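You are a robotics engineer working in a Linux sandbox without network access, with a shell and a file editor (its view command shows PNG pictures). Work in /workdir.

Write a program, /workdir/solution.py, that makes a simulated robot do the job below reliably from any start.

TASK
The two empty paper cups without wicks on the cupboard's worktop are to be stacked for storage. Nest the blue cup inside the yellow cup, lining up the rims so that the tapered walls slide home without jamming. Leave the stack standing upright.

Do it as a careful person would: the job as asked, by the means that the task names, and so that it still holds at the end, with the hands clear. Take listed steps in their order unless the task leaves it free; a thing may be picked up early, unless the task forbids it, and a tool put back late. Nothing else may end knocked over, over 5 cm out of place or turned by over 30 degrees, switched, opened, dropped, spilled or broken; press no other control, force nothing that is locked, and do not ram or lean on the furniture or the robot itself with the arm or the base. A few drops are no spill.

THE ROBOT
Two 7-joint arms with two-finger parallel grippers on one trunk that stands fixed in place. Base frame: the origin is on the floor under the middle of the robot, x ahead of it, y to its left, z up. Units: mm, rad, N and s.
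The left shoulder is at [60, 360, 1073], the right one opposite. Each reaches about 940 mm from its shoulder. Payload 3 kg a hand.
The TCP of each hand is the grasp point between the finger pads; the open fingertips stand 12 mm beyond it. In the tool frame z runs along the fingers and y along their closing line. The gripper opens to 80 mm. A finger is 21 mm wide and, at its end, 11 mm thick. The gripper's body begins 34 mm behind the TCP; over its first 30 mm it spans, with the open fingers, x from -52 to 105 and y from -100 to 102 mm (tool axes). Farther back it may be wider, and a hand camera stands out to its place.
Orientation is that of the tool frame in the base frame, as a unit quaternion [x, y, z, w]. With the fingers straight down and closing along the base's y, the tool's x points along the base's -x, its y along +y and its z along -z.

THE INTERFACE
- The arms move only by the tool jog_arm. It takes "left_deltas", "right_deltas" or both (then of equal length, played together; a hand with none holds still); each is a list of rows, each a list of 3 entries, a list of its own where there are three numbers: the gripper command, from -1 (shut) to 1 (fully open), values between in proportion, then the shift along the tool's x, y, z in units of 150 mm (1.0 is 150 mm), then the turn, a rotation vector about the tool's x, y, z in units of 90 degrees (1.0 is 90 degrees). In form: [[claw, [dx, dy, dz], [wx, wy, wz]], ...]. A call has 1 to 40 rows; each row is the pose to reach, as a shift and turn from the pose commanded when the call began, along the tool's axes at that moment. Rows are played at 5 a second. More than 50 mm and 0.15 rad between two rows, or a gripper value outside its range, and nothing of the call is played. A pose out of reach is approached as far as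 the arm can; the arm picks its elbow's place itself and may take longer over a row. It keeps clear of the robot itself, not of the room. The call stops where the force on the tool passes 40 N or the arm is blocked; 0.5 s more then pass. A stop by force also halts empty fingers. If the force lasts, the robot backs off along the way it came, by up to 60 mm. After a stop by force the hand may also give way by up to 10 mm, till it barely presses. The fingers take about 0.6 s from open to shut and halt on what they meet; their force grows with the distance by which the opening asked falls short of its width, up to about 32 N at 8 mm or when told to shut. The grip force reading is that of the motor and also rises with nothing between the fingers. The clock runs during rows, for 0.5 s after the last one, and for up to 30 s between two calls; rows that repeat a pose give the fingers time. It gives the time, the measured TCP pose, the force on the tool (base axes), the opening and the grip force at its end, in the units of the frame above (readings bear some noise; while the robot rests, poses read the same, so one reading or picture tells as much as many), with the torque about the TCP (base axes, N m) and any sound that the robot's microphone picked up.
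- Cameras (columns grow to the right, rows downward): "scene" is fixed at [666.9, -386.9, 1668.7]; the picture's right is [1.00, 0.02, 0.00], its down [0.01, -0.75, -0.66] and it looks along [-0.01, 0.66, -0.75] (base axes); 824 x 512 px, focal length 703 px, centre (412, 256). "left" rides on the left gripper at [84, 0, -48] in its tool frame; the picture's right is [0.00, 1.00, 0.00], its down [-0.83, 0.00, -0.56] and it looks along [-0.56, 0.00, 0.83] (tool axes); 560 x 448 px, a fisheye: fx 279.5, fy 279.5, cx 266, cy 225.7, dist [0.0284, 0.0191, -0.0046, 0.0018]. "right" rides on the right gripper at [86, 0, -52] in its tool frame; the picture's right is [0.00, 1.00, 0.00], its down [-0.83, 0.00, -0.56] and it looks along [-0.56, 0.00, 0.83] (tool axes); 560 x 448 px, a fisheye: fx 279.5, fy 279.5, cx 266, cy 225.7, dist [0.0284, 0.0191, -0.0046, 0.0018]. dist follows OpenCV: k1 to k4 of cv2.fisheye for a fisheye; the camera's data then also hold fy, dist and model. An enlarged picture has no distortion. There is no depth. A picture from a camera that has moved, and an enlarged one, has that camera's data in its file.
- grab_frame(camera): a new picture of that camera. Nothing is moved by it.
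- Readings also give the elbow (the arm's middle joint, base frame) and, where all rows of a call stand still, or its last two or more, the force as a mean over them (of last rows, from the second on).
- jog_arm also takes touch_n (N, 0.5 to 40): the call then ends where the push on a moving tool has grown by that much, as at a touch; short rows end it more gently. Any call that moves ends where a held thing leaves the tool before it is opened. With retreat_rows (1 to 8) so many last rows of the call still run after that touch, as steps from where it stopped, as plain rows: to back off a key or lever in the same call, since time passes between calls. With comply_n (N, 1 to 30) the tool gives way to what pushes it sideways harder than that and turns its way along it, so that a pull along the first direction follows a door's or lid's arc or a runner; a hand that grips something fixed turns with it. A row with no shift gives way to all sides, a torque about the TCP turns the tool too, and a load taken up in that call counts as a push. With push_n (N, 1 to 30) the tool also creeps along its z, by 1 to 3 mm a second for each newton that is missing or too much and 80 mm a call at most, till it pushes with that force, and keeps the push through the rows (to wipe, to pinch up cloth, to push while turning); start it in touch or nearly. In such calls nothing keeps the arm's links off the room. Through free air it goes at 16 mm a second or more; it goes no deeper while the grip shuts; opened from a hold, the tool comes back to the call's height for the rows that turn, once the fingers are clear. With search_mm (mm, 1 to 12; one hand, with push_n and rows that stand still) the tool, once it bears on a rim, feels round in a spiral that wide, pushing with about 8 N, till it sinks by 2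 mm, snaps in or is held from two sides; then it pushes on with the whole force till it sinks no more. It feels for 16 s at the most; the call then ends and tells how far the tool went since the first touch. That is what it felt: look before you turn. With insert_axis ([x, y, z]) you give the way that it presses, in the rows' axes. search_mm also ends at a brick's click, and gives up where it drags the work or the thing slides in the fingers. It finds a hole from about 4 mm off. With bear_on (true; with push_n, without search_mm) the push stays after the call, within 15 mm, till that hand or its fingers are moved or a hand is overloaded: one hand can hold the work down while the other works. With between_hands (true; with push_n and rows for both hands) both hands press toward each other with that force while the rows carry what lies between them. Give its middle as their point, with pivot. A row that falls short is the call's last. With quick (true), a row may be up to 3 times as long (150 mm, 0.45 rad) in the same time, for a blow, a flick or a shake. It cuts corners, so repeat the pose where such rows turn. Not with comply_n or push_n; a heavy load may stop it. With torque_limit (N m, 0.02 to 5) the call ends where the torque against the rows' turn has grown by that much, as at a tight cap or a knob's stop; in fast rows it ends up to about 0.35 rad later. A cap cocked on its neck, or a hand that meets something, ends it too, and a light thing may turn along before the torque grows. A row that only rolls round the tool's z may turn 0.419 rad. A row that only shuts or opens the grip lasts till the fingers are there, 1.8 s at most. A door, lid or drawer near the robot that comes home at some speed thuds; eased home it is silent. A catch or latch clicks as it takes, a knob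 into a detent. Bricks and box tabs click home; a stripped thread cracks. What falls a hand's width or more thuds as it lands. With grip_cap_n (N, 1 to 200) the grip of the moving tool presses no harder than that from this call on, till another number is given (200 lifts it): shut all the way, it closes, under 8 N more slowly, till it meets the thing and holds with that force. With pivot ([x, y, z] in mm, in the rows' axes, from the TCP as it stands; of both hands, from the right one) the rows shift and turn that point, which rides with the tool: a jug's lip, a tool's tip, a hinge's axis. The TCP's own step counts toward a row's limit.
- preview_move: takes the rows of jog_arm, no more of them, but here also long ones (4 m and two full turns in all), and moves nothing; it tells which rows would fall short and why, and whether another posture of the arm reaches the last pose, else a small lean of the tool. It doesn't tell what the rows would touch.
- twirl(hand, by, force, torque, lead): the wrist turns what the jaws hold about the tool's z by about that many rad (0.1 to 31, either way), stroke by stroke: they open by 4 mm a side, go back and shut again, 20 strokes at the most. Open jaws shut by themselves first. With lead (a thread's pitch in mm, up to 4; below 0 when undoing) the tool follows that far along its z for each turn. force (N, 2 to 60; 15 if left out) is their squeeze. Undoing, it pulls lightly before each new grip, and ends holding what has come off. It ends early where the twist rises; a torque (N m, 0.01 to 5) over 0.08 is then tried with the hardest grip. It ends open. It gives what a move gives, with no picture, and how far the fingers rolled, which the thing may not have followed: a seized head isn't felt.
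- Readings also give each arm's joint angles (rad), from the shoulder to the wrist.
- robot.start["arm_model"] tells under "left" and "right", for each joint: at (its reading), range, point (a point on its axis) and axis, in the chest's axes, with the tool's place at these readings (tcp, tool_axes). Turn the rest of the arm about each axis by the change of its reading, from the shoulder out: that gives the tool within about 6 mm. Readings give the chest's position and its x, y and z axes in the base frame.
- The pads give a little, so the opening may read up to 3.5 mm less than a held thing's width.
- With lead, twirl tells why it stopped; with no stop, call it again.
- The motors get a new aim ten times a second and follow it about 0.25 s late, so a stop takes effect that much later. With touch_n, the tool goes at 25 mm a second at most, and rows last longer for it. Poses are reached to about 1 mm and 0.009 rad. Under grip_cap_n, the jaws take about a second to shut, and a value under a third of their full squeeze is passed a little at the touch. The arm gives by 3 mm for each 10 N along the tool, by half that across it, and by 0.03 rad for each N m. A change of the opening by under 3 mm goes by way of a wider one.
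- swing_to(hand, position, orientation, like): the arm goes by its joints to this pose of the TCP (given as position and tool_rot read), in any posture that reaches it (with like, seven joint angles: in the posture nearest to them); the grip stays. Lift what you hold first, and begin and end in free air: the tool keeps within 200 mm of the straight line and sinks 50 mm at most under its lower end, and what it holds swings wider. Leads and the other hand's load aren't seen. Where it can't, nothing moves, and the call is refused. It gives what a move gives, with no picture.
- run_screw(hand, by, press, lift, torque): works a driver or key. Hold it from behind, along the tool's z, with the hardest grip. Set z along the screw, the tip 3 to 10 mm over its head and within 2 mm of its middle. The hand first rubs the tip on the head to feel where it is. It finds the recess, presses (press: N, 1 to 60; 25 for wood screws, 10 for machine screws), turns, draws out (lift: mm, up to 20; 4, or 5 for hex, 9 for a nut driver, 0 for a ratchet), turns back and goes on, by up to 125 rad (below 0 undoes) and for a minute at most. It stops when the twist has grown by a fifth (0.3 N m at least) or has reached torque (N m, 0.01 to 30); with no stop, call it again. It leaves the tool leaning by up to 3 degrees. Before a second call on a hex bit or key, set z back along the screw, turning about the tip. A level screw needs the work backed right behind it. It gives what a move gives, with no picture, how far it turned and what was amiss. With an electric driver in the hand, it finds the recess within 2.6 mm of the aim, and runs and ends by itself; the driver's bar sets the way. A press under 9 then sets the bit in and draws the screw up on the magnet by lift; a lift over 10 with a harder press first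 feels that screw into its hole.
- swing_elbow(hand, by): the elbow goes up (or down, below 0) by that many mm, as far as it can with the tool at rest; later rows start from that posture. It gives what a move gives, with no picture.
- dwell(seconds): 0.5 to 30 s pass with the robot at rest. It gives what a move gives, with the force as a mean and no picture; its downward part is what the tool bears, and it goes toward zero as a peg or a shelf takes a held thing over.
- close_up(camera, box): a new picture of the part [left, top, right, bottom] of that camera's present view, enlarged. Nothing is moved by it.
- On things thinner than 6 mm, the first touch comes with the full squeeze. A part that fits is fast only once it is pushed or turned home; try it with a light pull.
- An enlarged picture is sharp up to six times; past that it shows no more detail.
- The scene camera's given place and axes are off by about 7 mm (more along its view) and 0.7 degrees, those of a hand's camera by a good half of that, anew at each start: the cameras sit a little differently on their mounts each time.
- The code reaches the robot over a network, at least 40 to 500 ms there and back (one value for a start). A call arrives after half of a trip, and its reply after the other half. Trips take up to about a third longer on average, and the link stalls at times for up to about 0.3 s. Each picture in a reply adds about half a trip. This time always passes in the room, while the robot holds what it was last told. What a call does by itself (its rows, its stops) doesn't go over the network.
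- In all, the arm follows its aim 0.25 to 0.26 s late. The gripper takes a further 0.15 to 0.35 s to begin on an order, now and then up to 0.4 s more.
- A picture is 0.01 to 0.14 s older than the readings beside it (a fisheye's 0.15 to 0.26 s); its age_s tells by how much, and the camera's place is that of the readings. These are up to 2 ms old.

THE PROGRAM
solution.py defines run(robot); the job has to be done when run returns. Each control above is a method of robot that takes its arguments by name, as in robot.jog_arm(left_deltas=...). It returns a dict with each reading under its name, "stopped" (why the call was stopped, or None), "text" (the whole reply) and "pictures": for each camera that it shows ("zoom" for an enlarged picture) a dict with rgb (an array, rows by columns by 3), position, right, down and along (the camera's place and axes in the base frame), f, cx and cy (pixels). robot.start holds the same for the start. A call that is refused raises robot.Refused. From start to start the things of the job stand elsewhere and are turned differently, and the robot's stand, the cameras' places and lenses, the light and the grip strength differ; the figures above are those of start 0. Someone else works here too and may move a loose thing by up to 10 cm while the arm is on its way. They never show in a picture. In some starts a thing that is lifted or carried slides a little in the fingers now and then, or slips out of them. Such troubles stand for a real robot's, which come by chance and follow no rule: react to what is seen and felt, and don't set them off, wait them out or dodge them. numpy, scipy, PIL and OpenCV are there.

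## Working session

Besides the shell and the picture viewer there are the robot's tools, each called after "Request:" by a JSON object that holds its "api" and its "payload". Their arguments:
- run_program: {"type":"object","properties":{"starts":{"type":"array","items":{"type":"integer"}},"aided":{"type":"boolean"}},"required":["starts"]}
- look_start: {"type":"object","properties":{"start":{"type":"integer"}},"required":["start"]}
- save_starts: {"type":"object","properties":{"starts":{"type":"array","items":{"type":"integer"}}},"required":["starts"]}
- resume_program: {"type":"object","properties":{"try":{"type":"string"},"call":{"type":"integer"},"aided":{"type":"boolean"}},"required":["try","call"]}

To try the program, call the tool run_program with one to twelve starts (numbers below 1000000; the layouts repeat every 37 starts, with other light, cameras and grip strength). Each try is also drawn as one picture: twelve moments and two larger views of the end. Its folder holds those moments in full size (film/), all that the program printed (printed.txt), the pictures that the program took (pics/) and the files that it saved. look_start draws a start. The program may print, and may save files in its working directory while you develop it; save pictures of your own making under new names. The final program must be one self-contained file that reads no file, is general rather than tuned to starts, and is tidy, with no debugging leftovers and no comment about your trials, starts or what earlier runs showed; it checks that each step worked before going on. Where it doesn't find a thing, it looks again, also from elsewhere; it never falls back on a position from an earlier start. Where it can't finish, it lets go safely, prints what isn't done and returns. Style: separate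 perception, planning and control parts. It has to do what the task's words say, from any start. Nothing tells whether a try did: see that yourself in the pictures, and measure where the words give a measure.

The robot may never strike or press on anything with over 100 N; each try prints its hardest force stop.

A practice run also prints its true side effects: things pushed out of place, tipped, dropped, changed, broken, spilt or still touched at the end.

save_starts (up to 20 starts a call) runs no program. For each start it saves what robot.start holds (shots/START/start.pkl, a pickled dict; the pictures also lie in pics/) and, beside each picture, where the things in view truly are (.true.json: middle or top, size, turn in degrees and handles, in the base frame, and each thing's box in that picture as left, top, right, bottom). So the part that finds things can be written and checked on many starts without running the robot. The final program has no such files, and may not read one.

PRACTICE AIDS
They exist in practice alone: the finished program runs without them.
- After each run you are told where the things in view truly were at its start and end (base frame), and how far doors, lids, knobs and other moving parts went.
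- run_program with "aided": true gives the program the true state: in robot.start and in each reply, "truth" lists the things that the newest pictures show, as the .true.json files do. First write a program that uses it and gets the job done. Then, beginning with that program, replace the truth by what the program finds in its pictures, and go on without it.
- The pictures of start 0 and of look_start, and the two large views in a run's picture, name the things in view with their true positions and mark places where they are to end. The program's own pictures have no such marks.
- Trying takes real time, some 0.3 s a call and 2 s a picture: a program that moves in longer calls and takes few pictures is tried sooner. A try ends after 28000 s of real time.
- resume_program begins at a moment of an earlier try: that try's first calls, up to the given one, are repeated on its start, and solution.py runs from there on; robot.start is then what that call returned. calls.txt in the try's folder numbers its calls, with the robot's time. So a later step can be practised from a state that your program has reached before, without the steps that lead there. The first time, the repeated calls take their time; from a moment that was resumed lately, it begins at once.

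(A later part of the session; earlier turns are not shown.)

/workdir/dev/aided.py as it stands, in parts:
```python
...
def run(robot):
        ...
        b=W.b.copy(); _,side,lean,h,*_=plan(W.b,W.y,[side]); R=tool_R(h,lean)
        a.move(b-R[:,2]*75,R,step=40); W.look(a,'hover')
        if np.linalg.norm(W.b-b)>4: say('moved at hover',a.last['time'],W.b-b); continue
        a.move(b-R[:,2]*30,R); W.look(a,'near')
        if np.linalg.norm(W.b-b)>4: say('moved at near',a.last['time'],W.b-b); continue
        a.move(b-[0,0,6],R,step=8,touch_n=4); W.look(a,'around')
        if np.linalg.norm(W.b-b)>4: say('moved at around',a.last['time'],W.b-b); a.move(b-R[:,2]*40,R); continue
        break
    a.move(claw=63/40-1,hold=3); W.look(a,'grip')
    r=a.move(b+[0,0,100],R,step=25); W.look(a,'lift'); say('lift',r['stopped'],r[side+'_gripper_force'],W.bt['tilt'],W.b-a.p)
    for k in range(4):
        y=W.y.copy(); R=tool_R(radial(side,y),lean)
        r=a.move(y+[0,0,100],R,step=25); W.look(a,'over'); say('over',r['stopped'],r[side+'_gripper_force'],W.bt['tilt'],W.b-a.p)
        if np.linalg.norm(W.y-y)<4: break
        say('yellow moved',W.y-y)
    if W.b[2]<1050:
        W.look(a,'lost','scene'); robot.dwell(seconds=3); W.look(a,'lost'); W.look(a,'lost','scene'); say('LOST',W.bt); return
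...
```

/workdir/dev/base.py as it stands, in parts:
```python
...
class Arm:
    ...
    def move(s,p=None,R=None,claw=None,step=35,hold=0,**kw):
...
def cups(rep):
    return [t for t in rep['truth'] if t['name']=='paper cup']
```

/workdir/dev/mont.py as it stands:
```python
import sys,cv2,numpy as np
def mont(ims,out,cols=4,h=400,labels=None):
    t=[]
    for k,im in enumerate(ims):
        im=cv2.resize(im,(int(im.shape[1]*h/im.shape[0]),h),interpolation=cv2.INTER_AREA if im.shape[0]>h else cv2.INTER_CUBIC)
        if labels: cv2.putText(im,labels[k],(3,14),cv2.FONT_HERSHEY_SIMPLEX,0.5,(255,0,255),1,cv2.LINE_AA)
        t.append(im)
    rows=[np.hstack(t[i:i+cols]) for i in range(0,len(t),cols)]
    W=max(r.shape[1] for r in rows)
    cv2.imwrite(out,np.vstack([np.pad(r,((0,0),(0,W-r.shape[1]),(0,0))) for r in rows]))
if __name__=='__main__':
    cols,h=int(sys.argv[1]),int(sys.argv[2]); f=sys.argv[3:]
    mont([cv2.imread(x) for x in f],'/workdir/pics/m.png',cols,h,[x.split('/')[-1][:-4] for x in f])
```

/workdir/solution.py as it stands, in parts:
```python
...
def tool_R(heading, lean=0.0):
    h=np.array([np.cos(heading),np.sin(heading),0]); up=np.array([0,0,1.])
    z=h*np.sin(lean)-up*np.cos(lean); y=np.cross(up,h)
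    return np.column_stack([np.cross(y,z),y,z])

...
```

Request:
{"api": "resume_program", "payload": {"try": "002_start0", "call": 6, "aided": true}}

```text
start 0: the program ran to its end; ended at 56 s after 37 calls; force stops 0; side effects: spare cup broken; picture: runs/007_start0/film.png
truly, at the start (base frame, mm): paper cup middle [607.0, 55.0, 950.0], turned -103.0 degrees; spare cup top [730.0, 68.0, 915.0], turned 90.0 degrees; index card middle [715.0, 230.0, 911.0], turned -91.0 degrees; index card middle [715.0, 400.0, 911.0], turned -93.0 degrees; paper cup middle [730.0, 68.0, 950.0], turned 90.0 degrees
truly, at the end (base frame, mm): paper cup middle [608.0, 56.0, 950.0], turned -106.0 degrees; spare cup top [730.0, 68.0, 915.0], turned 90.0 degrees; paper cup middle [730.0, 68.0, 950.0], turned 90.0 degrees; index card middle [715.0, 230.0, 911.0], turned -91.0 degrees; index card middle [715.0, 400.0, 911.0], turned -93.0 degrees; ink pad middle [850.0, 330.0, 917.0], turned -90.0 degrees; box lid middle [1005.0, 90.0, 982.0], turned -86.0 degrees; gift box middle [1005.0, 90.0, 946.0], turned -86.0 degrees; box lid middle [1005.0, -110.0, 982.0], turned -89.0 degrees; gift box middle [1005.0, -110.0, 946.0], turned -89.0 degrees
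{'stopped': None, 'text': 'left hand would fall short: row 2, 3, 4 (row 2: the arm is stretched; short by 298.0 mm and 0.0 rad; another posture of the arm reaches the last pose)', 'left hand would fall short': 'row 2, 3, 4 (row 2: the arm is stretched; short by 298.0 mm and 0.0 rad; another posture of the arm reaches the last pose)', 'pictures': {}}
{'stopped': None, 'text': 'every row is in reach', 'every row is in reach': '', 'pictures': {}}
t 11.6 goal [607.5  55.7 988.1] at [607.3  55.9 987.9] ang 0.0 F [0.3, -0.6, 0.9] w 63.0 gf 2.2 stop None []
[2.6, 2.6, 2.4, 2.2]
t 18.1 goal [607.3  55.9 987.9] at [607.3  55.9 987.9] ang 0.0 F [-0.3, 0.0, -0.5] w 79.8 gf 0.0 stop None []
([608.0, 56.0, 950.0], [72.0, 72.0, 81.0], []) chest axes: [[1.0, 0.0, 0.0], [0.0, 1.0, 0.0], [0.0, 0.0, 1.0]]
t 20.3 goal [607.3  55.9 987.9] at [607.3  55.8 988.6] ang 0.0 F [0.3, -0.8, 1.2] w 59.4 gf 5.1 stop None []
[5.1, 4.8, 4.4, 4.6]
t 26.8 goal [607.3  55.8 988.6] at [607.1  56.  988.2] ang 0.0 F [-1.7, 0.5, -0.3] w 79.9 gf 0.0 stop None []
([607.0, 56.0, 950.0], [72.0, 72.0, 81.0], []) chest axes: [[1.0, 0.0, 0.0], [0.0, 1.0, 0.0], [0.0, 0.0, 1.0]]
t 29.5 goal [607.1  56.  988.2] at [607.1  56.  988.5] ang 0.0 F [0.1, -0.1, 0.0] w 52.3 gf 7.1 stop None []
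[7.3, 7.3, 7.1, 6.8]
t 36.0 goal [607.1  56.  988.5] at [607.2  56.  988.5] ang 0.0 F [0.5, 0.1, 0.5] w 80.0 gf 0.0 stop None []
([607.0, 56.0, 950.0], [72.0, 72.0, 81.0], []) chest axes: [[1.0, 0.0, 0.0], [0.0, 1.0, 0.0], [0.0, 0.0, 1.0]]
t 38.7 goal [607.2  56.  988.5] at [607.2  55.9 988.8] ang 0.002 F [-1.2, 0.4, 3.2] w 42.1 gf 10.2 stop None []
[10.1, 10.2, 10.3, 9.9]
t 45.3 goal [607.2  55.9 988.8] at [607.   55.9 988.4] ang 0.0 F [-0.4, -0.6, -1.1] w 80.2 gf 0.0 stop None []
([608.0, 56.0, 950.0], [72.0, 72.0, 81.0], []) chest axes: [[1.0, 0.0, 0.0], [0.0, 1.0, 0.0], [0.0, 0.0, 1.0]]
t 48.9 goal [607.   55.9 988.4] at [607.   55.8 989. ] ang 0.002 F [0.3, 0.0, 2.4] w 29.0 gf 15.7 stop None []
[14.6, 14.9, 14.8, 15.1]
t 55.8 goal [607.   55.8 989. ] at [606.9  55.9 988.5] ang 0.0 F [-0.6, 0.4, -0.5] w 80.0 gf 0.2 stop None []
([608.0, 56.0, 950.0], [72.0, 72.0, 81.0], []) chest axes: [[1.0, 0.0, 0.0], [0.0, 1.0, 0.0], [0.0, 0.0, 1.0]]
```

```bash
cd /workdir; sed 's#claw=63/40-1,hold=3#claw=58/40-1,hold=3#' dev/aided.py > solution.py
```

```text
(no output)
```

Request:
{"api": "run_program", "payload": {"starts": [5,7,17,18,19], "aided": true}}

```text
start 5: the program ran to its end; ended at 28 s after 20 calls; force stops 0; side effects: none; picture: runs/008_start5/film.png
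truly, at the start (base frame, mm): paper cup middle [738.0, 124.0, 950.0], turned -36.0 degrees; spare cup top [629.0, -74.0, 915.0], turned 23.0 degrees; paper cup middle [629.0, -74.0, 950.0], turned 23.0 degrees; index card middle [710.0, 339.0, 911.0], turned -91.0 degrees
truly, at the end (base frame, mm): paper cup middle [629.0, -74.0, 983.0], turned -50.0 degrees; spare cup top [629.0, -74.0, 915.0], turned 23.0 degrees; paper cup middle [629.0, -74.0, 950.0], turned 23.0 degrees; box lid middle [1000.0, -1.0, 982.0], turned -89.0 degrees; gift box middle [1000.0, -1.0, 946.0], turned -89.0 degrees
truly, parts that move: dial turns from 0 (shut) to 355 (open) degrees: 0 at the start, 0 to 0 on the way, 0 at the end
lift None 4.3 1 [-0.9 -0.2  6.6]
over None 4.5 0 [-1.  -0.5  6.2]
end [ 0.  0. 32.]

start 7: the program ran to its end; ended at 23 s after 17 calls; force stops 0; side effects: spare cup broken; picture: runs/008_start7/film.png
truly, at the start (base frame, mm): paper cup middle [801.0, 216.0, 950.0], turned -134.0 degrees; spare cup top [777.0, 34.0, 915.0], turned 56.0 degrees; index card middle [660.0, 312.0, 911.0], turned -91.0 degrees; index card middle [660.0, 482.0, 911.0], turned -93.0 degrees; paper cup middle [777.0, 34.0, 950.0], turned 56.0 degrees; ink pad middle [850.0, 330.0, 917.0], turned -90.0 degrees; rubber stamp middle [850.0, 450.0, 942.0], turned -90.0 degrees; seedless watermelon candle middle [690.0, 630.0, 947.0], turned 180.0 degrees
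truly, at the end (base frame, mm): paper cup middle [801.0, 214.0, 950.0], turned -135.0 degrees; spare cup top [777.0, 34.0, 915.0], turned 56.0 degrees; paper cup middle [777.0, 34.0, 950.0], turned 56.0 degrees; box lid middle [950.0, -28.0, 982.0], turned -89.0 degrees; gift box middle [950.0, -28.0, 946.0], turned -89.0 degrees; box lid middle [950.0, 172.0, 982.0], turned -86.0 degrees; gift box middle [950.0, 172.0, 946.0], turned -86.0 degrees; ink pad middle [850.0, 330.0, 917.0], turned -90.0 degrees; index card middle [660.0, 312.0, 911.0], turned -91.0 degrees; dial middle [1030.0, 350.0, 958.0], turned to 0.0 degrees (shut 0.0, open 355.0); kitchen timer middle [1030.0, 350.0, 927.0], turned -90.0 degrees; rubber stamp middle [850.0, 450.0, 942.0], turned -90.0 degrees
truly, parts that move: dial turns from 0 (shut) to 355 (open) degrees: 0 at the start, 0 to 0 on the way, 0 at the end
lift stopped in row 3 (left hand): the held thing left the tool; the commanded pose is now the measured one 2.4 0 [  0.2  -1.3 -17.6]
over None 0.1 0 [ 22.8 180.  -99.3]
LOST {'name': 'paper cup', 'centre': [801.0, 214.0, 950.0], 'size': [72.0, 72.0, 81.0], 'yaw': -135.0, 'tilt': 0, 'foot_top_z': [910.0, 991.0]}

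start 17: the program ran to its end; ended at 34 s after 20 calls; force stops 0; side effects: none; picture: runs/008_start17/film.png
truly, at the start (base frame, mm): paper cup middle [710.0, 121.0, 950.0], turned -14.0 degrees; spare cup top [689.0, -187.0, 915.0], turned -88.0 degrees; paper cup middle [689.0, -187.0, 950.0], turned -88.0 degrees; index card middle [660.0, 317.0, 911.0], turned -91.0 degrees
truly, at the end (base frame, mm): paper cup middle [690.0, -187.0, 983.0], turned -35.0 degrees; spare cup top [690.0, -187.0, 915.0], turned -87.0 degrees; paper cup middle [690.0, -187.0, 950.0], turned -87.0 degrees; box lid middle [950.0, -23.0, 982.0], turned -89.0 degrees; gift box middle [950.0, -23.0, 946.0], turned -89.0 degrees
truly, parts that move: dial turns from 0 (shut) to 355 (open) degrees: 0 at the start, 0 to 0 on the way, 0 at the end
lift None 4.0 0 [2.5 1.9 6. ]
over None 3.7 0 [3.2 1.  5.8]
end [ 0.  0. 33.]

start 18: the program ran to its end; ended at 28 s after 20 calls; force stops 0; side effects: none; picture: runs/008_start18/film.png
truly, at the start (base frame, mm): paper cup middle [826.0, 201.0, 950.0], turned 179.0 degrees; spare cup top [641.0, 100.0, 915.0], turned 92.0 degrees; paper cup middle [641.0, 100.0, 950.0], turned 92.0 degrees; index card middle [710.0, 295.0, 911.0], turned -91.0 degrees; index card middle [710.0, 465.0, 911.0], turned -92.0 degrees; seedless watermelon candle middle [740.0, 630.0, 947.0], turned -180.0 degrees
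truly, at the end (base frame, mm): paper cup middle [640.0, 101.0, 982.0], turned 167.0 degrees; spare cup top [640.0, 101.0, 915.0], turned 92.0 degrees; paper cup middle [640.0, 101.0, 950.0], turned 92.0 degrees; index card middle [710.0, 295.0, 911.0], turned -91.0 degrees; ink pad middle [900.0, 330.0, 917.0], turned -90.0 degrees; box lid middle [1000.0, 155.0, 982.0], turned -86.0 degrees; index card middle [710.0, 465.0, 911.0], turned -92.0 degrees; gift box middle [1000.0, 155.0, 946.0], turned -86.0 degrees; box lid middle [1000.0, -45.0, 982.0], turned -89.0 degrees; gift box middle [1000.0, -45.0, 946.0], turned -89.0 degrees
truly, parts that move: dial turns from 0 (shut) to 355 (open) degrees: 0 at the start, 0 to 0 on the way, 0 at the end
lift None 4.1 0 [1.1 0.2 6.1]
over None 3.3 1 [ 1.  -1.1  6.8]
end [ 0.  0. 32.]

start 19: the program ran to its end; ended at 31 s after 24 calls; force stops 0; side effects: none; picture: runs/008_start19/film.png
truly, at the start (base frame, mm): paper cup middle [712.0, -323.0, 950.0], turned -174.0 degrees; spare cup top [539.0, -461.0, 915.0], turned -18.0 degrees; box lid middle [562.0, -647.0, 982.0], turned -134.0 degrees; paper cup middle [539.0, -461.0, 950.0], turned -18.0 degrees; gift box middle [562.0, -647.0, 946.0], turned -134.0 degrees; index card middle [598.0, -202.0, 911.0], turned -136.0 degrees
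truly, at the end (base frame, mm): paper cup middle [539.0, -460.0, 984.0], turned 174.0 degrees; spare cup top [539.0, -460.0, 915.0], turned -19.0 degrees; paper cup middle [539.0, -460.0, 950.0], turned -19.0 degrees; box lid middle [704.0, -506.0, 982.0], turned -131.0 degrees; box lid middle [562.0, -647.0, 982.0], turned -134.0 degrees; gift box middle [704.0, -506.0, 946.0], turned -131.0 degrees; gift box middle [562.0, -647.0, 946.0], turned -134.0 degrees; index card middle [598.0, -202.0, 911.0], turned -136.0 degrees; ink pad middle [870.0, -332.0, 917.0], turned -135.0 degrees
truly, parts that move: dial turns from 0 (shut) to 355 (open) degrees: 0 at the start, 0 to 0 on the way, 0 at the end
moved at near 8.9 [-67.  19.   0.]
lift None 4.8 0 [-1.3  0.   6.9]
over None 4.4 0 [-0.8 -0.3  5.7]
end [ 0.  0. 33.]
```

```bash
cd /workdir; grep -v PLAN runs/008_start7/log.txt | cut -c1-190 | sed -n 6,13p; cat runs/008_start7/calls.txt | sed -n 7,12p; for f in runs/00[568]_start*; do echo -n "$f: "; (cat $f/log.txt $f/printed.txt 2>/dev/null) | grep -o 'w [56][0-9.]* gf [0-9.]*' | tr '\n' '|'; echo; done; cd runs/008_start7/pics; ls; python3 /workdir/dev/mont.py 4 380 $(ls *left.png | sed -n 4,7p)
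```

```text
t 10.6 goal [801. 216. 985.] at [800.7 215.2 986.6] ang 0.005 F [0.1, -0.1, 0.1] w 80.1 gf 0.0 stop None []
LOOK around blue [801.0, 216.0, 950.0] 0 rel [  0.3   0.8 -36.6] yellow [777.  34. 991.]
t 12.9 goal [800.7 215.2 986.6] at [800.7 215.2 986.9] ang 0.0 F [-0.7, -0.8, 0.2] w 57.3 gf 6.4 stop stopped in row 4 (left hand): the held thing left the tool; the commanded pose is now th
LOOK grip blue [801.0, 215.0, 950.0] 0 rel [  0.3  -0.2 -36.9] yellow [777.  34. 991.]
t 14.5 goal [ 801.  216. 1091.] at [ 800.8  215.3 1008.6] ang 0.004 F [-0.4, -0.3, 0.7] w 53.9 gf 2.4 stop stopped in row 3 (left hand): the held thing left the tool; the commanded pose is n
LOOK lift blue [801.0, 214.0, 950.0] 0 rel [  0.2  -1.3 -58.6] yellow [777.  34. 991.]
t 17.9 goal [ 777.   34. 1091.] at [ 778.2   34.  1090.3] ang 0.002 F [0.1, -1.0, -0.7] w 57.6 gf 0.1 stop None []
LOOK over blue [801.0, 214.0, 950.0] 0 rel [  22.8  180.  -140.3] yellow [777.  34. 991.]
7 10.9 s grab_frame
8 12.9 s jog_arm
9 13.2 s grab_frame
10 14.5 s jog_arm
11 14.7 s grab_frame
12 17.9 s jog_arm
runs/005_start1: w 63.7 gf 2.4|w 63.7 gf 2.3|w 63.7 gf 2.2|w 63.7 gf 2.7|w 64.1 gf 3.0|
runs/005_start10: w 62.9 gf 0.0|w 62.9 gf 0.0|w 62.9 gf 0.0|
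runs/005_start2: w 63.6 gf 1.6|w 63.6 gf 1.9|w 63.6 gf 1.4|w 63.6 gf 1.7|w 65.0 gf 6.9|
runs/005_start3: w 62.7 gf 0.1|w 62.7 gf 0.0|w 62.7 gf 0.0|
runs/005_start4: w 63.3 gf 2.3|w 63.3 gf 2.4|w 63.3 gf 2.5|w 63.3 gf 2.5|w 63.3 gf 2.1|
runs/005_start6: w 63.8 gf 2.1|w 63.8 gf 1.8|w 63.6 gf 1.8|w 63.7 gf 1.7|w 64.3 gf 2.3|
runs/006_start11: w 63.8 gf 2.9|w 63.8 gf 1.9|w 63.8 gf 1.9|w 63.8 gf 2.0|w 63.9 gf 3.2|
runs/006_start12: w 63.3 gf 2.5|w 63.6 gf 1.6|w 63.6 gf 2.0|w 63.6 gf 2.4|w 63.5 gf 2.0|
runs/006_start13: w 63.4 gf 1.9|w 63.5 gf 2.4|w 63.4 gf 2.0|w 63.4 gf 1.5|w 64.2 gf 3.4|
runs/006_start14: w 63.9 gf 2.6|w 63.9 gf 2.2|w 63.9 gf 1.9|w 63.9 gf 2.0|w 64.1 gf 2.9|
runs/006_start15: w 63.7 gf 2.2|w 63.7 gf 1.9|w 63.7 gf 2.6|w 63.7 gf 2.0|w 63.7 gf 2.2|
runs/006_start16: w 63.8 gf 2.2|w 63.8 gf 1.6|w 63.8 gf 1.8|w 63.8 gf 1.5|w 63.8 gf 1.7|
runs/006_start5: w 63.7 gf 2.4|w 62.9 gf 0.1|w 62.9 gf 0.1|
runs/006_start7: w 62.4 gf 0.0|w 63.3 gf 2.0|w 61.0 gf 0.0|
runs/006_start8: w 63.4 gf 2.8|w 63.4 gf 2.6|w 63.4 gf 2.0|w 63.4 gf 2.3|w 63.4 gf 2.5|
runs/006_start9: w 63.5 gf 1.8|w 63.5 gf 1.8|w 63.5 gf 2.0|w 63.5 gf 1.6|w 63.4 gf 1.5|
runs/008_start17: w 60.3 gf 4.6|w 60.3 gf 4.0|w 60.3 gf 3.7|w 60.3 gf 4.5|w 59.7 gf 4.6|
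runs/008_start18: w 59.5 gf 3.9|w 59.5 gf 4.1|w 59.5 gf 3.3|w 59.5 gf 3.4|w 59.5 gf 7.0|
runs/008_start19: w 59.4 gf 5.1|w 59.3 gf 4.8|w 59.3 gf 4.4|w 59.3 gf 4.8|w 59.2 gf 4.6|
runs/008_start5: w 59.1 gf 4.3|w 59.1 gf 4.3|w 59.1 gf 4.5|w 59.0 gf 4.8|w 59.0 gf 4.2|
runs/008_start7: w 57.3 gf 6.4|w 53.9 gf 2.4|w 57.6 gf 0.1|
000_left.json
000_left.png
000_right.json
000_right.png
000_scene.json
000_scene.png
004_left.json
004_left.png
006_left.json
006_left.png
009_left.json
009_left.png
011_left.json
011_left.png
013_left.json
013_left.png
016_left.json
016_left.png
017_scene.json
017_scene.png
019_left.json
019_left.png
020_scene.json
020_scene.png
```

View /workdir/pics/m.png

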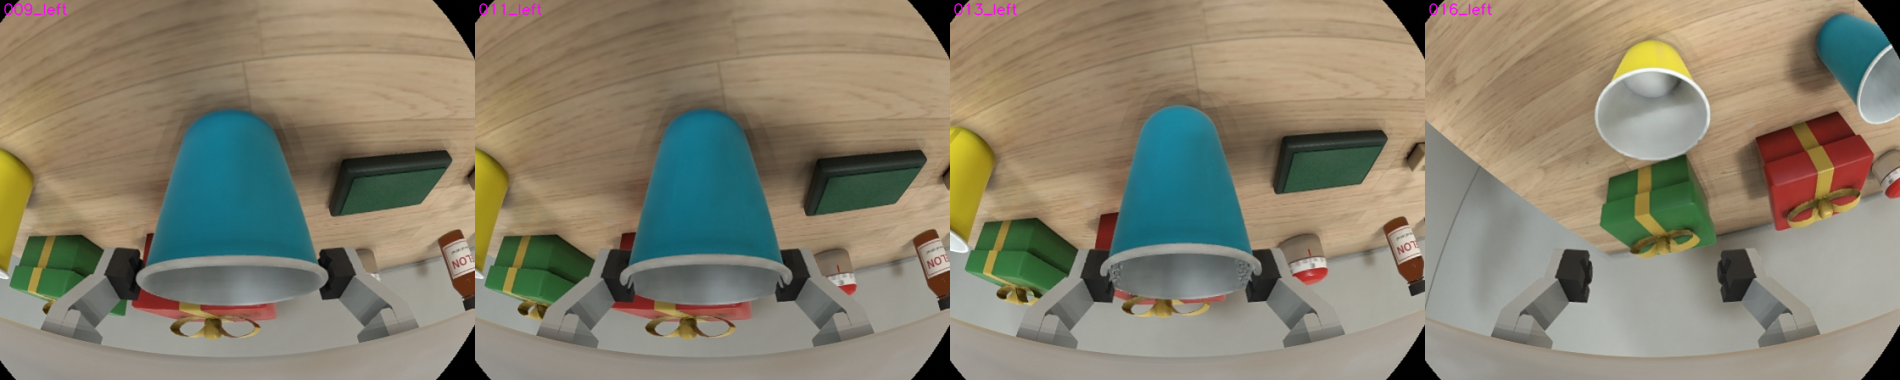

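```bash
cd /workdir; cat dev/base.py > solution.py; cat >> solution.py <<'EOF'
import builtins
def print(*a): pass
say=builtins.print
def samp(robot,n=6):
    rs=[robot.dwell(seconds=0.5) for k in range(n)]
    return ' '.join(f"{r['left_gripper_width']}/{r['left_gripper_force']}" for r in rs)+'  yaw '+str([c['yaw'] for c in cups(rs[-1])][0])
def run(robot):
    a=Arm(robot,'left'); a.last=robot.dwell(seconds=0.5); p=a.p; R=a.R
    for w,cap in ((66,200),(63,200),(63,3),(63,200)):
        r=a.move(claw=w/40-1,hold=3,grip_cap_n=cap); say(w,cap,r['left_gripper_width'],r['left_gripper_force'],(r['stopped'] or '')[:60],'|',samp(robot))
        a.move(claw=1,hold=3)
    for dh in (4,8,12,16,20):
        a.move(p,Rot.from_rotvec([0,0,np.radians(dh)]).as_matrix()@R)
        r=a.move(claw=63/40-1,hold=3); say('turn',dh,r['left_gripper_width'],r['left_gripper_force'],(r['stopped'] or '')[:60],'|',samp(robot))
        a.move(claw=1,hold=3)
EOF
```

```text
(no output)
```

Request:
{"api": "resume_program", "payload": {"try": "008_start7", "call": 7, "aided": true}}

```text
start 7: the program ran to its end; ended at 118 s after 78 calls; force stops 0; side effects: none; picture: runs/009_start7/film.png
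truly, at the start (base frame, mm): paper cup middle [801.0, 216.0, 950.0], turned -134.0 degrees; spare cup top [777.0, 34.0, 915.0], turned 56.0 degrees; index card middle [660.0, 312.0, 911.0], turned -91.0 degrees; index card middle [660.0, 482.0, 911.0], turned -93.0 degrees; paper cup middle [777.0, 34.0, 950.0], turned 56.0 degrees; ink pad middle [850.0, 330.0, 917.0], turned -90.0 degrees; rubber stamp middle [850.0, 450.0, 942.0], turned -90.0 degrees; seedless watermelon candle middle [690.0, 630.0, 947.0], turned 180.0 degrees
truly, at the end (base frame, mm): paper cup middle [800.0, 214.0, 950.0], turned -134.0 degrees; spare cup top [777.0, 34.0, 915.0], turned 56.0 degrees; ink pad middle [850.0, 330.0, 917.0], turned -90.0 degrees; box lid middle [950.0, 172.0, 982.0], turned -86.0 degrees; gift box middle [950.0, 172.0, 946.0], turned -86.0 degrees; index card middle [660.0, 312.0, 911.0], turned -91.0 degrees; paper cup middle [777.0, 34.0, 950.0], turned 56.0 degrees; rubber stamp middle [850.0, 450.0, 942.0], turned -90.0 degrees; dial middle [1030.0, 350.0, 958.0], turned to 0.0 degrees (shut 0.0, open 355.0); kitchen timer middle [1030.0, 350.0, 927.0], turned -90.0 degrees; box lid middle [950.0, -28.0, 982.0], turned -89.0 degrees; gift box middle [950.0, -28.0, 946.0], turned -89.0 degrees; index card middle [660.0, 482.0, 911.0], turned -93.0 degrees; fragrance oil bottle middle [1020.0, 520.0, 966.0], turned -90.0 degrees; lid middle [1020.0, 520.0, 1018.0], turned -90.0 degrees; seedless watermelon candle middle [690.0, 630.0, 947.0], turned 180.0 degrees
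truly, parts that move: dial turns from 0 (shut) to 355 (open) degrees: 0 at the start, 0 to 0 on the way, 0 at the end
66 200 65.6 0.0 stopped in row 3 (left hand): the held thing left the tool;  | 66.3/0.8 66.3/1.1 66.3/1.2 66.3/1.3 66.3/0.8 66.3/0.8  yaw -134.0
63 200 62.5 0.2 stopped in row 2 (left hand): the held thing left the tool;  | 63.5/1.4 63.5/1.8 63.5/1.6 63.5/1.4 63.5/1.1 63.5/1.7  yaw -134.0
63 3 62.3 1.8 stopped in row 4 (left hand): the held thing left the tool;  | 63.0/2.2 65.6/0.4 64.4/13.4 63.9/1.8 63.7/0.4 63.1/7.6  yaw -135.0
63 200 60.9 3.3 stopped in row 3 (left hand): the held thing left the tool;  | 75.7/3.7 61.2/2.8 61.7/4.8 65.8/9.2 66.4/0.1 62.7/0.1  yaw -135.0
turn 4 61.2 2.3 stopped in row 4 (left hand): the held thing left the tool;  | 62.0/1.9 57.6/13.4 63.3/1.7 63.5/1.6 63.5/1.8 63.5/1.3  yaw -134.0
turn 8 63.3 0.0 stopped in row 3 (left hand): the held thing left the tool;  | 76.9/0.0 61.1/2.1 61.2/3.5 62.5/4.4 61.0/5.2 62.4/5.2  yaw -134.0
turn 12 61.3 2.8 stopped in row 3 (left hand): the held thing left the tool;  | 64.5/2.3 58.8/15.6 63.4/1.3 63.4/1.8 63.4/1.2 63.4/1.3  yaw -134.0
turn 16 66.5 0.0 stopped in row 3 (left hand): the held thing left the tool;  | 63.1/0.4 59.2/16.5 62.8/2.4 61.9/4.2 64.6/9.3 63.8/1.9  yaw -134.0
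turn 20 63.0 1.8 stopped in row 4 (left hand): the held thing left the tool;  | 63.0/1.3 63.0/1.3 63.0/1.3 63.0/1.8 63.0/1.4 63.0/1.0  yaw -134.0
```

```bash
cd /workdir; python3 - <<'EOF'
s=open('solution.py').read(); s=s[:s.index('def run(')]
s+='''def run(robot):
    a=Arm(robot,'left'); a.last=robot.dwell(seconds=0.5); p=a.p; R=a.R
    def rep(tag,r): say(tag,r['left_gripper_width'],r['left_gripper_force'],(r['stopped'] or '')[:16],'|',samp(robot,5))
    def ramp(ws):
        a.last=robot.jog_arm(left_deltas=[[w/40-1,[0,0,0],[0,0,0]] for w in ws]); return a.last
    for k in range(2):
        rep('ramp',ramp([76,73,70,67,63.5,63.5,63.5])); a.move(claw=1,hold=3)
        rep('fine ramp',ramp(list(np.arange(76,62.9,-1.0))+[63,63])); a.move(claw=1,hold=3)
    for dz in (6,3,-4,-8,-13):
        a.move(p+[0,0,dz],R)
        rep(f'dz {dz}',a.move(claw=63/40-1,hold=3)); a.move(claw=1,hold=3)
    for lean in (0,30):
        a.move(p,tool_R(-0.19,np.radians(lean)))
        rep(f'lean {lean}',a.move(claw=63/40-1,hold=3)); a.move(claw=1,hold=3)
'''
open('solution.py','w').write(s)
EOF
```

```text
(no output)
```

Request:
{"api": "resume_program", "payload": {"try": "008_start7", "call": 7, "aided": true}}

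```text
start 7: the program ran to its end; ended at 134 s after 85 calls; force stops 0; side effects: none; picture: runs/010_start7/film.png
truly, at the start (base frame, mm): paper cup middle [801.0, 216.0, 950.0], turned -134.0 degrees; spare cup top [777.0, 34.0, 915.0], turned 56.0 degrees; index card middle [660.0, 312.0, 911.0], turned -91.0 degrees; index card middle [660.0, 482.0, 911.0], turned -93.0 degrees; paper cup middle [777.0, 34.0, 950.0], turned 56.0 degrees; ink pad middle [850.0, 330.0, 917.0], turned -90.0 degrees; rubber stamp middle [850.0, 450.0, 942.0], turned -90.0 degrees; seedless watermelon candle middle [690.0, 630.0, 947.0], turned 180.0 degrees
truly, at the end (base frame, mm): paper cup middle [801.0, 214.0, 950.0], turned -135.0 degrees; spare cup top [777.0, 34.0, 915.0], turned 56.0 degrees; ink pad middle [850.0, 330.0, 917.0], turned -90.0 degrees; box lid middle [950.0, 172.0, 982.0], turned -86.0 degrees; gift box middle [950.0, 172.0, 946.0], turned -86.0 degrees; index card middle [660.0, 312.0, 911.0], turned -91.0 degrees; paper cup middle [777.0, 34.0, 950.0], turned 56.0 degrees; rubber stamp middle [850.0, 450.0, 942.0], turned -90.0 degrees; dial middle [1030.0, 350.0, 958.0], turned to 0.0 degrees (shut 0.0, open 355.0); kitchen timer middle [1030.0, 350.0, 927.0], turned -90.0 degrees; box lid middle [950.0, -28.0, 982.0], turned -89.0 degrees; gift box middle [950.0, -28.0, 946.0], turned -89.0 degrees; index card middle [660.0, 482.0, 911.0], turned -93.0 degrees; fragrance oil bottle middle [1020.0, 520.0, 966.0], turned -90.0 degrees; lid middle [1020.0, 520.0, 1018.0], turned -90.0 degrees; seedless watermelon candle middle [690.0, 630.0, 947.0], turned 180.0 degrees
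truly, parts that move: dial turns from 0 (shut) to 355 (open) degrees: 0 at the start, 0 to 0 on the way, 0 at the end
ramp 66.2 0.2 stopped in row 7 | 62.5/2.4 57.6/9.9 63.8/0.9 64.5/3.0 63.8/1.3  yaw -135.0
fine ramp 65.5 2.1 stopped in row 1 | 63.1/0.0 60.6/20.0 63.4/0.0 63.3/3.8 64.2/3.4  yaw -135.0
ramp 66.7 0.0 stopped in row 7 | 62.9/0.4 63.9/8.0 63.8/7.0 66.9/2.0 64.2/1.1  yaw -135.0
fine ramp 76.9 0.1 stopped in row 1 | 62.8/0.0 60.0/18.7 62.2/2.8 63.2/1.1 63.4/1.8  yaw -135.0
dz 6 61.2 1.9 stopped in row 2 | 62.9/0.0 65.5/6.6 64.1/1.9 63.4/8.3 65.9/1.2  yaw -135.0
dz 3 60.1 3.5 stopped in row 3 | 65.9/0.3 63.3/0.6 67.3/12.4 63.3/2.1 63.3/1.7  yaw -135.0
dz -4 61.0 2.9 stopped in row 3 | 60.3/15.3 63.1/1.5 63.1/1.2 63.1/1.8 63.1/1.4  yaw -135.0
dz -8 63.4 0.3 stopped in row 3 | 76.3/0.0 61.2/3.6 59.0/16.4 63.0/3.9 62.9/6.6  yaw -135.0
dz -13 60.7 2.4 stopped in row 3 | 77.3/0.1 60.7/2.6 59.6/18.0 62.9/1.6 62.9/1.9  yaw -135.0
lean 0 61.1 2.3 stopped in row 2 | 65.3/2.7 63.7/1.9 63.6/1.2 63.6/1.6 63.6/1.4  yaw -135.0
lean 30 61.6 2.2 stopped in row 3 | 76.4/0.1 62.9/1.8 63.0/1.3 63.0/1.7 63.0/1.6  yaw -135.0
```

```bash
cd /workdir; python3 - <<'EOF'
s=open('solution.py').read(); s=s[:s.index('def run(')]
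s+='''import time
def pads(rgb):
    m=(rgb.max(2)<62).astype(np.uint8); m[:270]=0; m[385:]=0; m[:,:100]=0; m[:,440:]=0
    m=cv2.morphologyEx(m,cv2.MORPH_OPEN,np.ones((9,9),np.uint8))
    xs=np.nonzero(m.any(0))[0]; return xs.max()-xs.min()
def run(robot):
    a=Arm(robot,'left'); a.last=robot.dwell(seconds=0.5); p=a.p; R=a.R
    def rep(tag,r): say(tag,r['time'],r['left_gripper_width'],r['left_gripper_force'],(r['stopped'] or '')[:160])
    ref=pads(robot.grab_frame(camera='left')['pictures']['left']['rgb'])
    def burst(n):
        out=[]
        for k in range(n):
            r=robot.grab_frame(camera='left'); out.append(f"{r['taken']}:{80+(pads(r['pictures']['left']['rgb'])-ref)/2.75:.0f}")
        say(' '.join(out))
    rep('63',a.move(claw=63/40-1)); burst(20); say(samp(robot,3)); a.move(claw=1,hold=3)
    for w in (68,67,66,65,66,67):
        rep(w,a.move(claw=w/40-1)); say(samp(robot,5)); a.move(claw=1,hold=3)
    for cap in (1,1.5,2):
        rep(f'cap {cap}',a.move(claw=56/40-1,grip_cap_n=cap)); say(samp(robot,6)); a.move(claw=1,hold=3)
'''
open('solution.py','w').write(s)
EOF
```

```text
(no output)
```

Request:
{"api": "resume_program", "payload": {"try": "008_start7", "call": 7, "aided": true}}

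```text
start 7: the program ran to its end; ended at 119 s after 93 calls; force stops 0; side effects: none; picture: runs/011_start7/film.png
truly, at the start (base frame, mm): paper cup middle [801.0, 216.0, 950.0], turned -134.0 degrees; spare cup top [777.0, 34.0, 915.0], turned 56.0 degrees; index card middle [660.0, 312.0, 911.0], turned -91.0 degrees; index card middle [660.0, 482.0, 911.0], turned -93.0 degrees; paper cup middle [777.0, 34.0, 950.0], turned 56.0 degrees; ink pad middle [850.0, 330.0, 917.0], turned -90.0 degrees; rubber stamp middle [850.0, 450.0, 942.0], turned -90.0 degrees; seedless watermelon candle middle [690.0, 630.0, 947.0], turned 180.0 degrees
truly, at the end (base frame, mm): paper cup middle [800.0, 215.0, 950.0], turned -135.0 degrees; spare cup top [777.0, 34.0, 915.0], turned 56.0 degrees; ink pad middle [850.0, 330.0, 917.0], turned -90.0 degrees; box lid middle [950.0, 172.0, 982.0], turned -86.0 degrees; gift box middle [950.0, 172.0, 946.0], turned -86.0 degrees; paper cup middle [777.0, 34.0, 950.0], turned 56.0 degrees; index card middle [660.0, 312.0, 911.0], turned -91.0 degrees; rubber stamp middle [850.0, 450.0, 942.0], turned -90.0 degrees; dial middle [1030.0, 350.0, 958.0], turned to 0.0 degrees (shut 0.0, open 355.0); kitchen timer middle [1030.0, 350.0, 927.0], turned -90.0 degrees; box lid middle [950.0, -28.0, 982.0], turned -89.0 degrees; gift box middle [950.0, -28.0, 946.0], turned -89.0 degrees; index card middle [660.0, 482.0, 911.0], turned -93.0 degrees; fragrance oil bottle middle [1020.0, 520.0, 966.0], turned -90.0 degrees; lid middle [1020.0, 520.0, 1018.0], turned -90.0 degrees; seedless watermelon candle middle [690.0, 630.0, 947.0], turned 180.0 degrees
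truly, parts that move: dial turns from 0 (shut) to 355 (open) degrees: 0 at the start, 0 to 0 on the way, 0 at the end
63 14.3 63.3 0.7 stopped in row 1 (left hand): the held thing left the tool; the commanded pose is now the measured one
:72 :56 :55 :72 :79 :68 :72 :52 :70 :55 :55 :72 :55 :55 :55 :72 :66 :72 :55 :55
63.2/1.2 63.2/1.3 63.2/1.2  yaw -135.0
68 28.7 68.4 1.7 
67.8/0.1 68.1/0.7 68.1/0.9 68.1/1.0 68.1/1.1  yaw -135.0
67 38.6 70.6 0.0 stopped in row 1 (left hand): the held thing left the tool; the commanded pose is now the measured one
69.7/0.0 61.5/12.3 65.7/0.1 66.9/1.7 66.8/1.0  yaw -135.0
66 48.0 68.8 0.0 stopped in row 1 (left hand): the held thing left the tool; the commanded pose is now the measured one
65.3/1.5 66.1/1.5 66.1/1.4 66.1/1.9 66.1/1.8  yaw -135.0
65 57.3 64.3 3.6 
66.5/4.7 78.6/0.1 65.2/1.7 65.4/2.1 65.4/1.9  yaw -135.0
66 67.0 68.7 0.1 stopped in row 1 (left hand): the held thing left the tool; the commanded pose is now the measured one
71.9/0.1 68.7/0.0 62.5/17.3 65.9/1.5 65.9/1.8  yaw -135.0
67 76.7 67.5 0.1 stopped in row 1 (left hand): the held thing left the tool; the commanded pose is now the measured one
67.4/21.6 65.4/1.4 67.2/2.4 67.3/1.8 67.3/2.1  yaw -135.0
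cap 1 86.9 68.6 1.8 
68.6/1.8 68.6/1.4 68.6/2.3 68.6/1.8 68.6/2.2 68.6/1.3  yaw -135.0
cap 1.5 98.3 68.7 1.9 
68.7/1.3 68.7/2.2 68.7/1.4 68.7/1.5 68.7/1.5 68.7/1.9  yaw -135.0
cap 2 109.5 68.6 1.8 
68.6/1.8 68.6/1.6 68.6/1.9 68.6/2.1 68.6/1.8 68.6/1.8  yaw -135.0
```

```bash
cd /workdir; ls; ls dev runs; cat dev/perc0.py; cat dev/base.py
```

```text
dev
pics
runs
shots
solution.py
start0
dev:
aided.py
base.py
cal.pkl
calib.py
data.py
mont.py
perc0.py
t1.py

runs:
002_start0
003_start0
004_start0
005_start1
005_start10
005_start2
005_start3
005_start4
005_start6
006_start11
006_start12
006_start13
006_start14
006_start15
006_start16
006_start5
006_start7
006_start8
006_start9
007_start0
008_start17
008_start18
008_start19
008_start5
008_start7
009_start7
010_start7
011_start7
import numpy as np, cv2
from scipy.optimize import least_squares
from scipy.ndimage import map_coordinates
from scipy.spatial.transform import Rotation as Rot
UP=np.array([0,0,1.])
def unit(v): return v/np.linalg.norm(v,axis=-1,keepdims=True)
class View:
    def __init__(s,p):
        s.rgb=p['rgb']; s.origin=np.array(p['position'],float); s.axes=np.array([p['right'],p['down'],p['along']],float)
        s.f=np.array([p['f'],p.get('fy',p['f'])]); s.c=np.array([p['cx'],p['cy']]); s.dist=p.get('dist')
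    def project(s,P,origin=None,axes=None):
        v=(P-(s.origin if origin is None else origin))@(s.axes if axes is None else axes).T
        if s.dist is None: return v[:,:2]/v[:,2:]*s.f+s.c
        r=np.hypot(v[:,0],v[:,1]); t=np.arctan2(r,v[:,2]); k=s.dist
        return v[:,:2]*(t*(1+t**2*(k[0]+t**2*(k[1]+t**2*(k[2]+t**2*k[3]))))/r)[:,None]*s.f+s.c
def outline(origin,foot,axis,D,squeeze=0,jaw=None,n=24):
    r0,r1,Hb,Rb,a,kx,pw,z0=D
    ey=unit(np.cross(axis,[1,0.1,0])) if jaw is None else unit(jaw-axis*(jaw@axis)); ex=np.cross(ey,axis); B=np.array([ex,ey,axis])
    C=B@(origin-foot); m=(r1-r0)/80
    mid=np.arctan2(C[1],C[0]); half=np.arccos(np.clip((r0+m*C[2])/np.hypot(C[0],C[1]),-1,0.99))
    def surf(phi,r,z):
        q=squeeze*(np.maximum(z,0)/80)**pw
        return np.column_stack(np.broadcast_arrays((r+kx*q)*np.cos(phi),(r-q)*np.sin(phi),z+0*phi))
    arc=mid+half*np.linspace(-0.85,0.85,n); zs=np.linspace(6,66,n)
    bottom=surf(arc,r0+m*z0,np.full(n,z0))
    s1=surf(np.full(n,mid+half),r0+m*zs,zs); s2=surf(np.full(n,mid-half),r0+m*zs,zs)[::-1]
    arc=arc[::-1]; ring=surf(arc,Rb,np.full(n,Hb)); tan=np.column_stack([-np.sin(arc),np.cos(arc),0*arc])
    ring=ring+a*unit(np.cross(tan,C-ring))
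    return [foot+p@B for p in (bottom,s1,ring,s2)]
def feature(rgb,colour):
    r,g,b=np.moveaxis(rgb.astype(np.float32),2,0)
    return (g+b)/2-r if colour=='blue' else 1.5*g-0.5*r-b
def mask(rgb,colour):
    h,s,v=np.moveaxis(cv2.cvtColor(rgb.astype(np.float32)/255,cv2.COLOR_RGB2HSV),2,0)
    if colour=='blue': return (h>165)&(h<205)&(s>0.42)&(v>0.12)
    return (h>37)&(h<68)&(s+0.012*(h-45)>0.62)&(v>0.2)
def normals(parts):
    N=[]
    for p in parts:
        t=unit(np.gradient(p,axis=0)); N.append(np.column_stack([t[:,1],-t[:,0]]))
    P=np.vstack(parts); N=np.vstack(N)
    return P,N*np.sign(((P-P.mean(0))*N).sum())
def edges(F,M,P,N,reach):
    t=np.arange(-reach-3,reach+3.01,0.5); Q=P[:,None]+N[:,None]*t[None,:,None]
    f=map_coordinates(F,[Q[...,1],Q[...,0]],order=1,cval=np.nan); m=map_coordinates(M.astype(np.float32),[Q[...,1],Q[...,0]],order=1)
    g=np.nan_to_num(f[:,4:-8]-f[:,8:-4]); ok=(m[:,:-12]>0.5)&(m[:,12:]<0.5); tt=t[6:-6]
    k=np.clip(np.argmax(g*ok,1),1,len(tt)-2); i=np.arange(len(P)); a,b,c=g[i,k-1],g[i,k],g[i,k+1]
    good=ok[i,k]&(b>=a)&(b>=c)&(b>10)
    return P+N*(tt[k]+0.25*(a-c)/np.minimum(a-2*b+c,-1e-6))[:,None],good
import numpy as np, pickle, cv2
from scipy.spatial.transform import Rotation as Rot

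def tool_R(heading, lean=0.0):
    h=np.array([np.cos(heading),np.sin(heading),0]); up=np.array([0,0,1.])
    z=h*np.sin(lean)-up*np.cos(lean); y=np.cross(up,h)
    return np.column_stack([np.cross(y,z),y,z])

class Arm:
    def __init__(s,robot,side):
        s.r=robot; s.side=side; s.last=robot.start; s.claw=1.0
    @property
    def p(s): return np.array(s.last[s.side+'_position'],float)
    @property
    def R(s): return Rot.from_quat(s.last[s.side+'_tool_rot']).as_matrix()
    def move(s,p=None,R=None,claw=None,step=35,hold=0,**kw):
        p=s.p if p is None else np.array(p,float); R=s.R if R is None else R
        if claw is not None: s.claw=claw
        d=s.R.T@(p-s.p); w=Rot.from_matrix(s.R.T@R).as_rotvec()
        n=int(max(1,np.ceil(np.linalg.norm(d)/step),np.ceil(np.linalg.norm(w)/0.12)))
        rows=[[s.claw,(d*k/n/150).tolist(),(w*k/n/(np.pi/2)).tolist()] for k in list(range(1,n+1))+[n]*hold]
        s.last=s.r.jog_arm(**{s.side+'_deltas':rows},**kw)
        L=s.last
        print('t',L['time'],'goal',p.round(1),'at',s.p,'ang',round(float(np.linalg.norm(Rot.from_matrix(s.R.T@R).as_rotvec())),3),'F',L[s.side+'_force'],'w',L[s.side+'_gripper_width'],'gf',L[s.side+'_gripper_force'],'stop',L['stopped'],list(L['pictures']))
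        return L
def cups(rep):
    return [t for t in rep['truth'] if t['name']=='paper cup']
```

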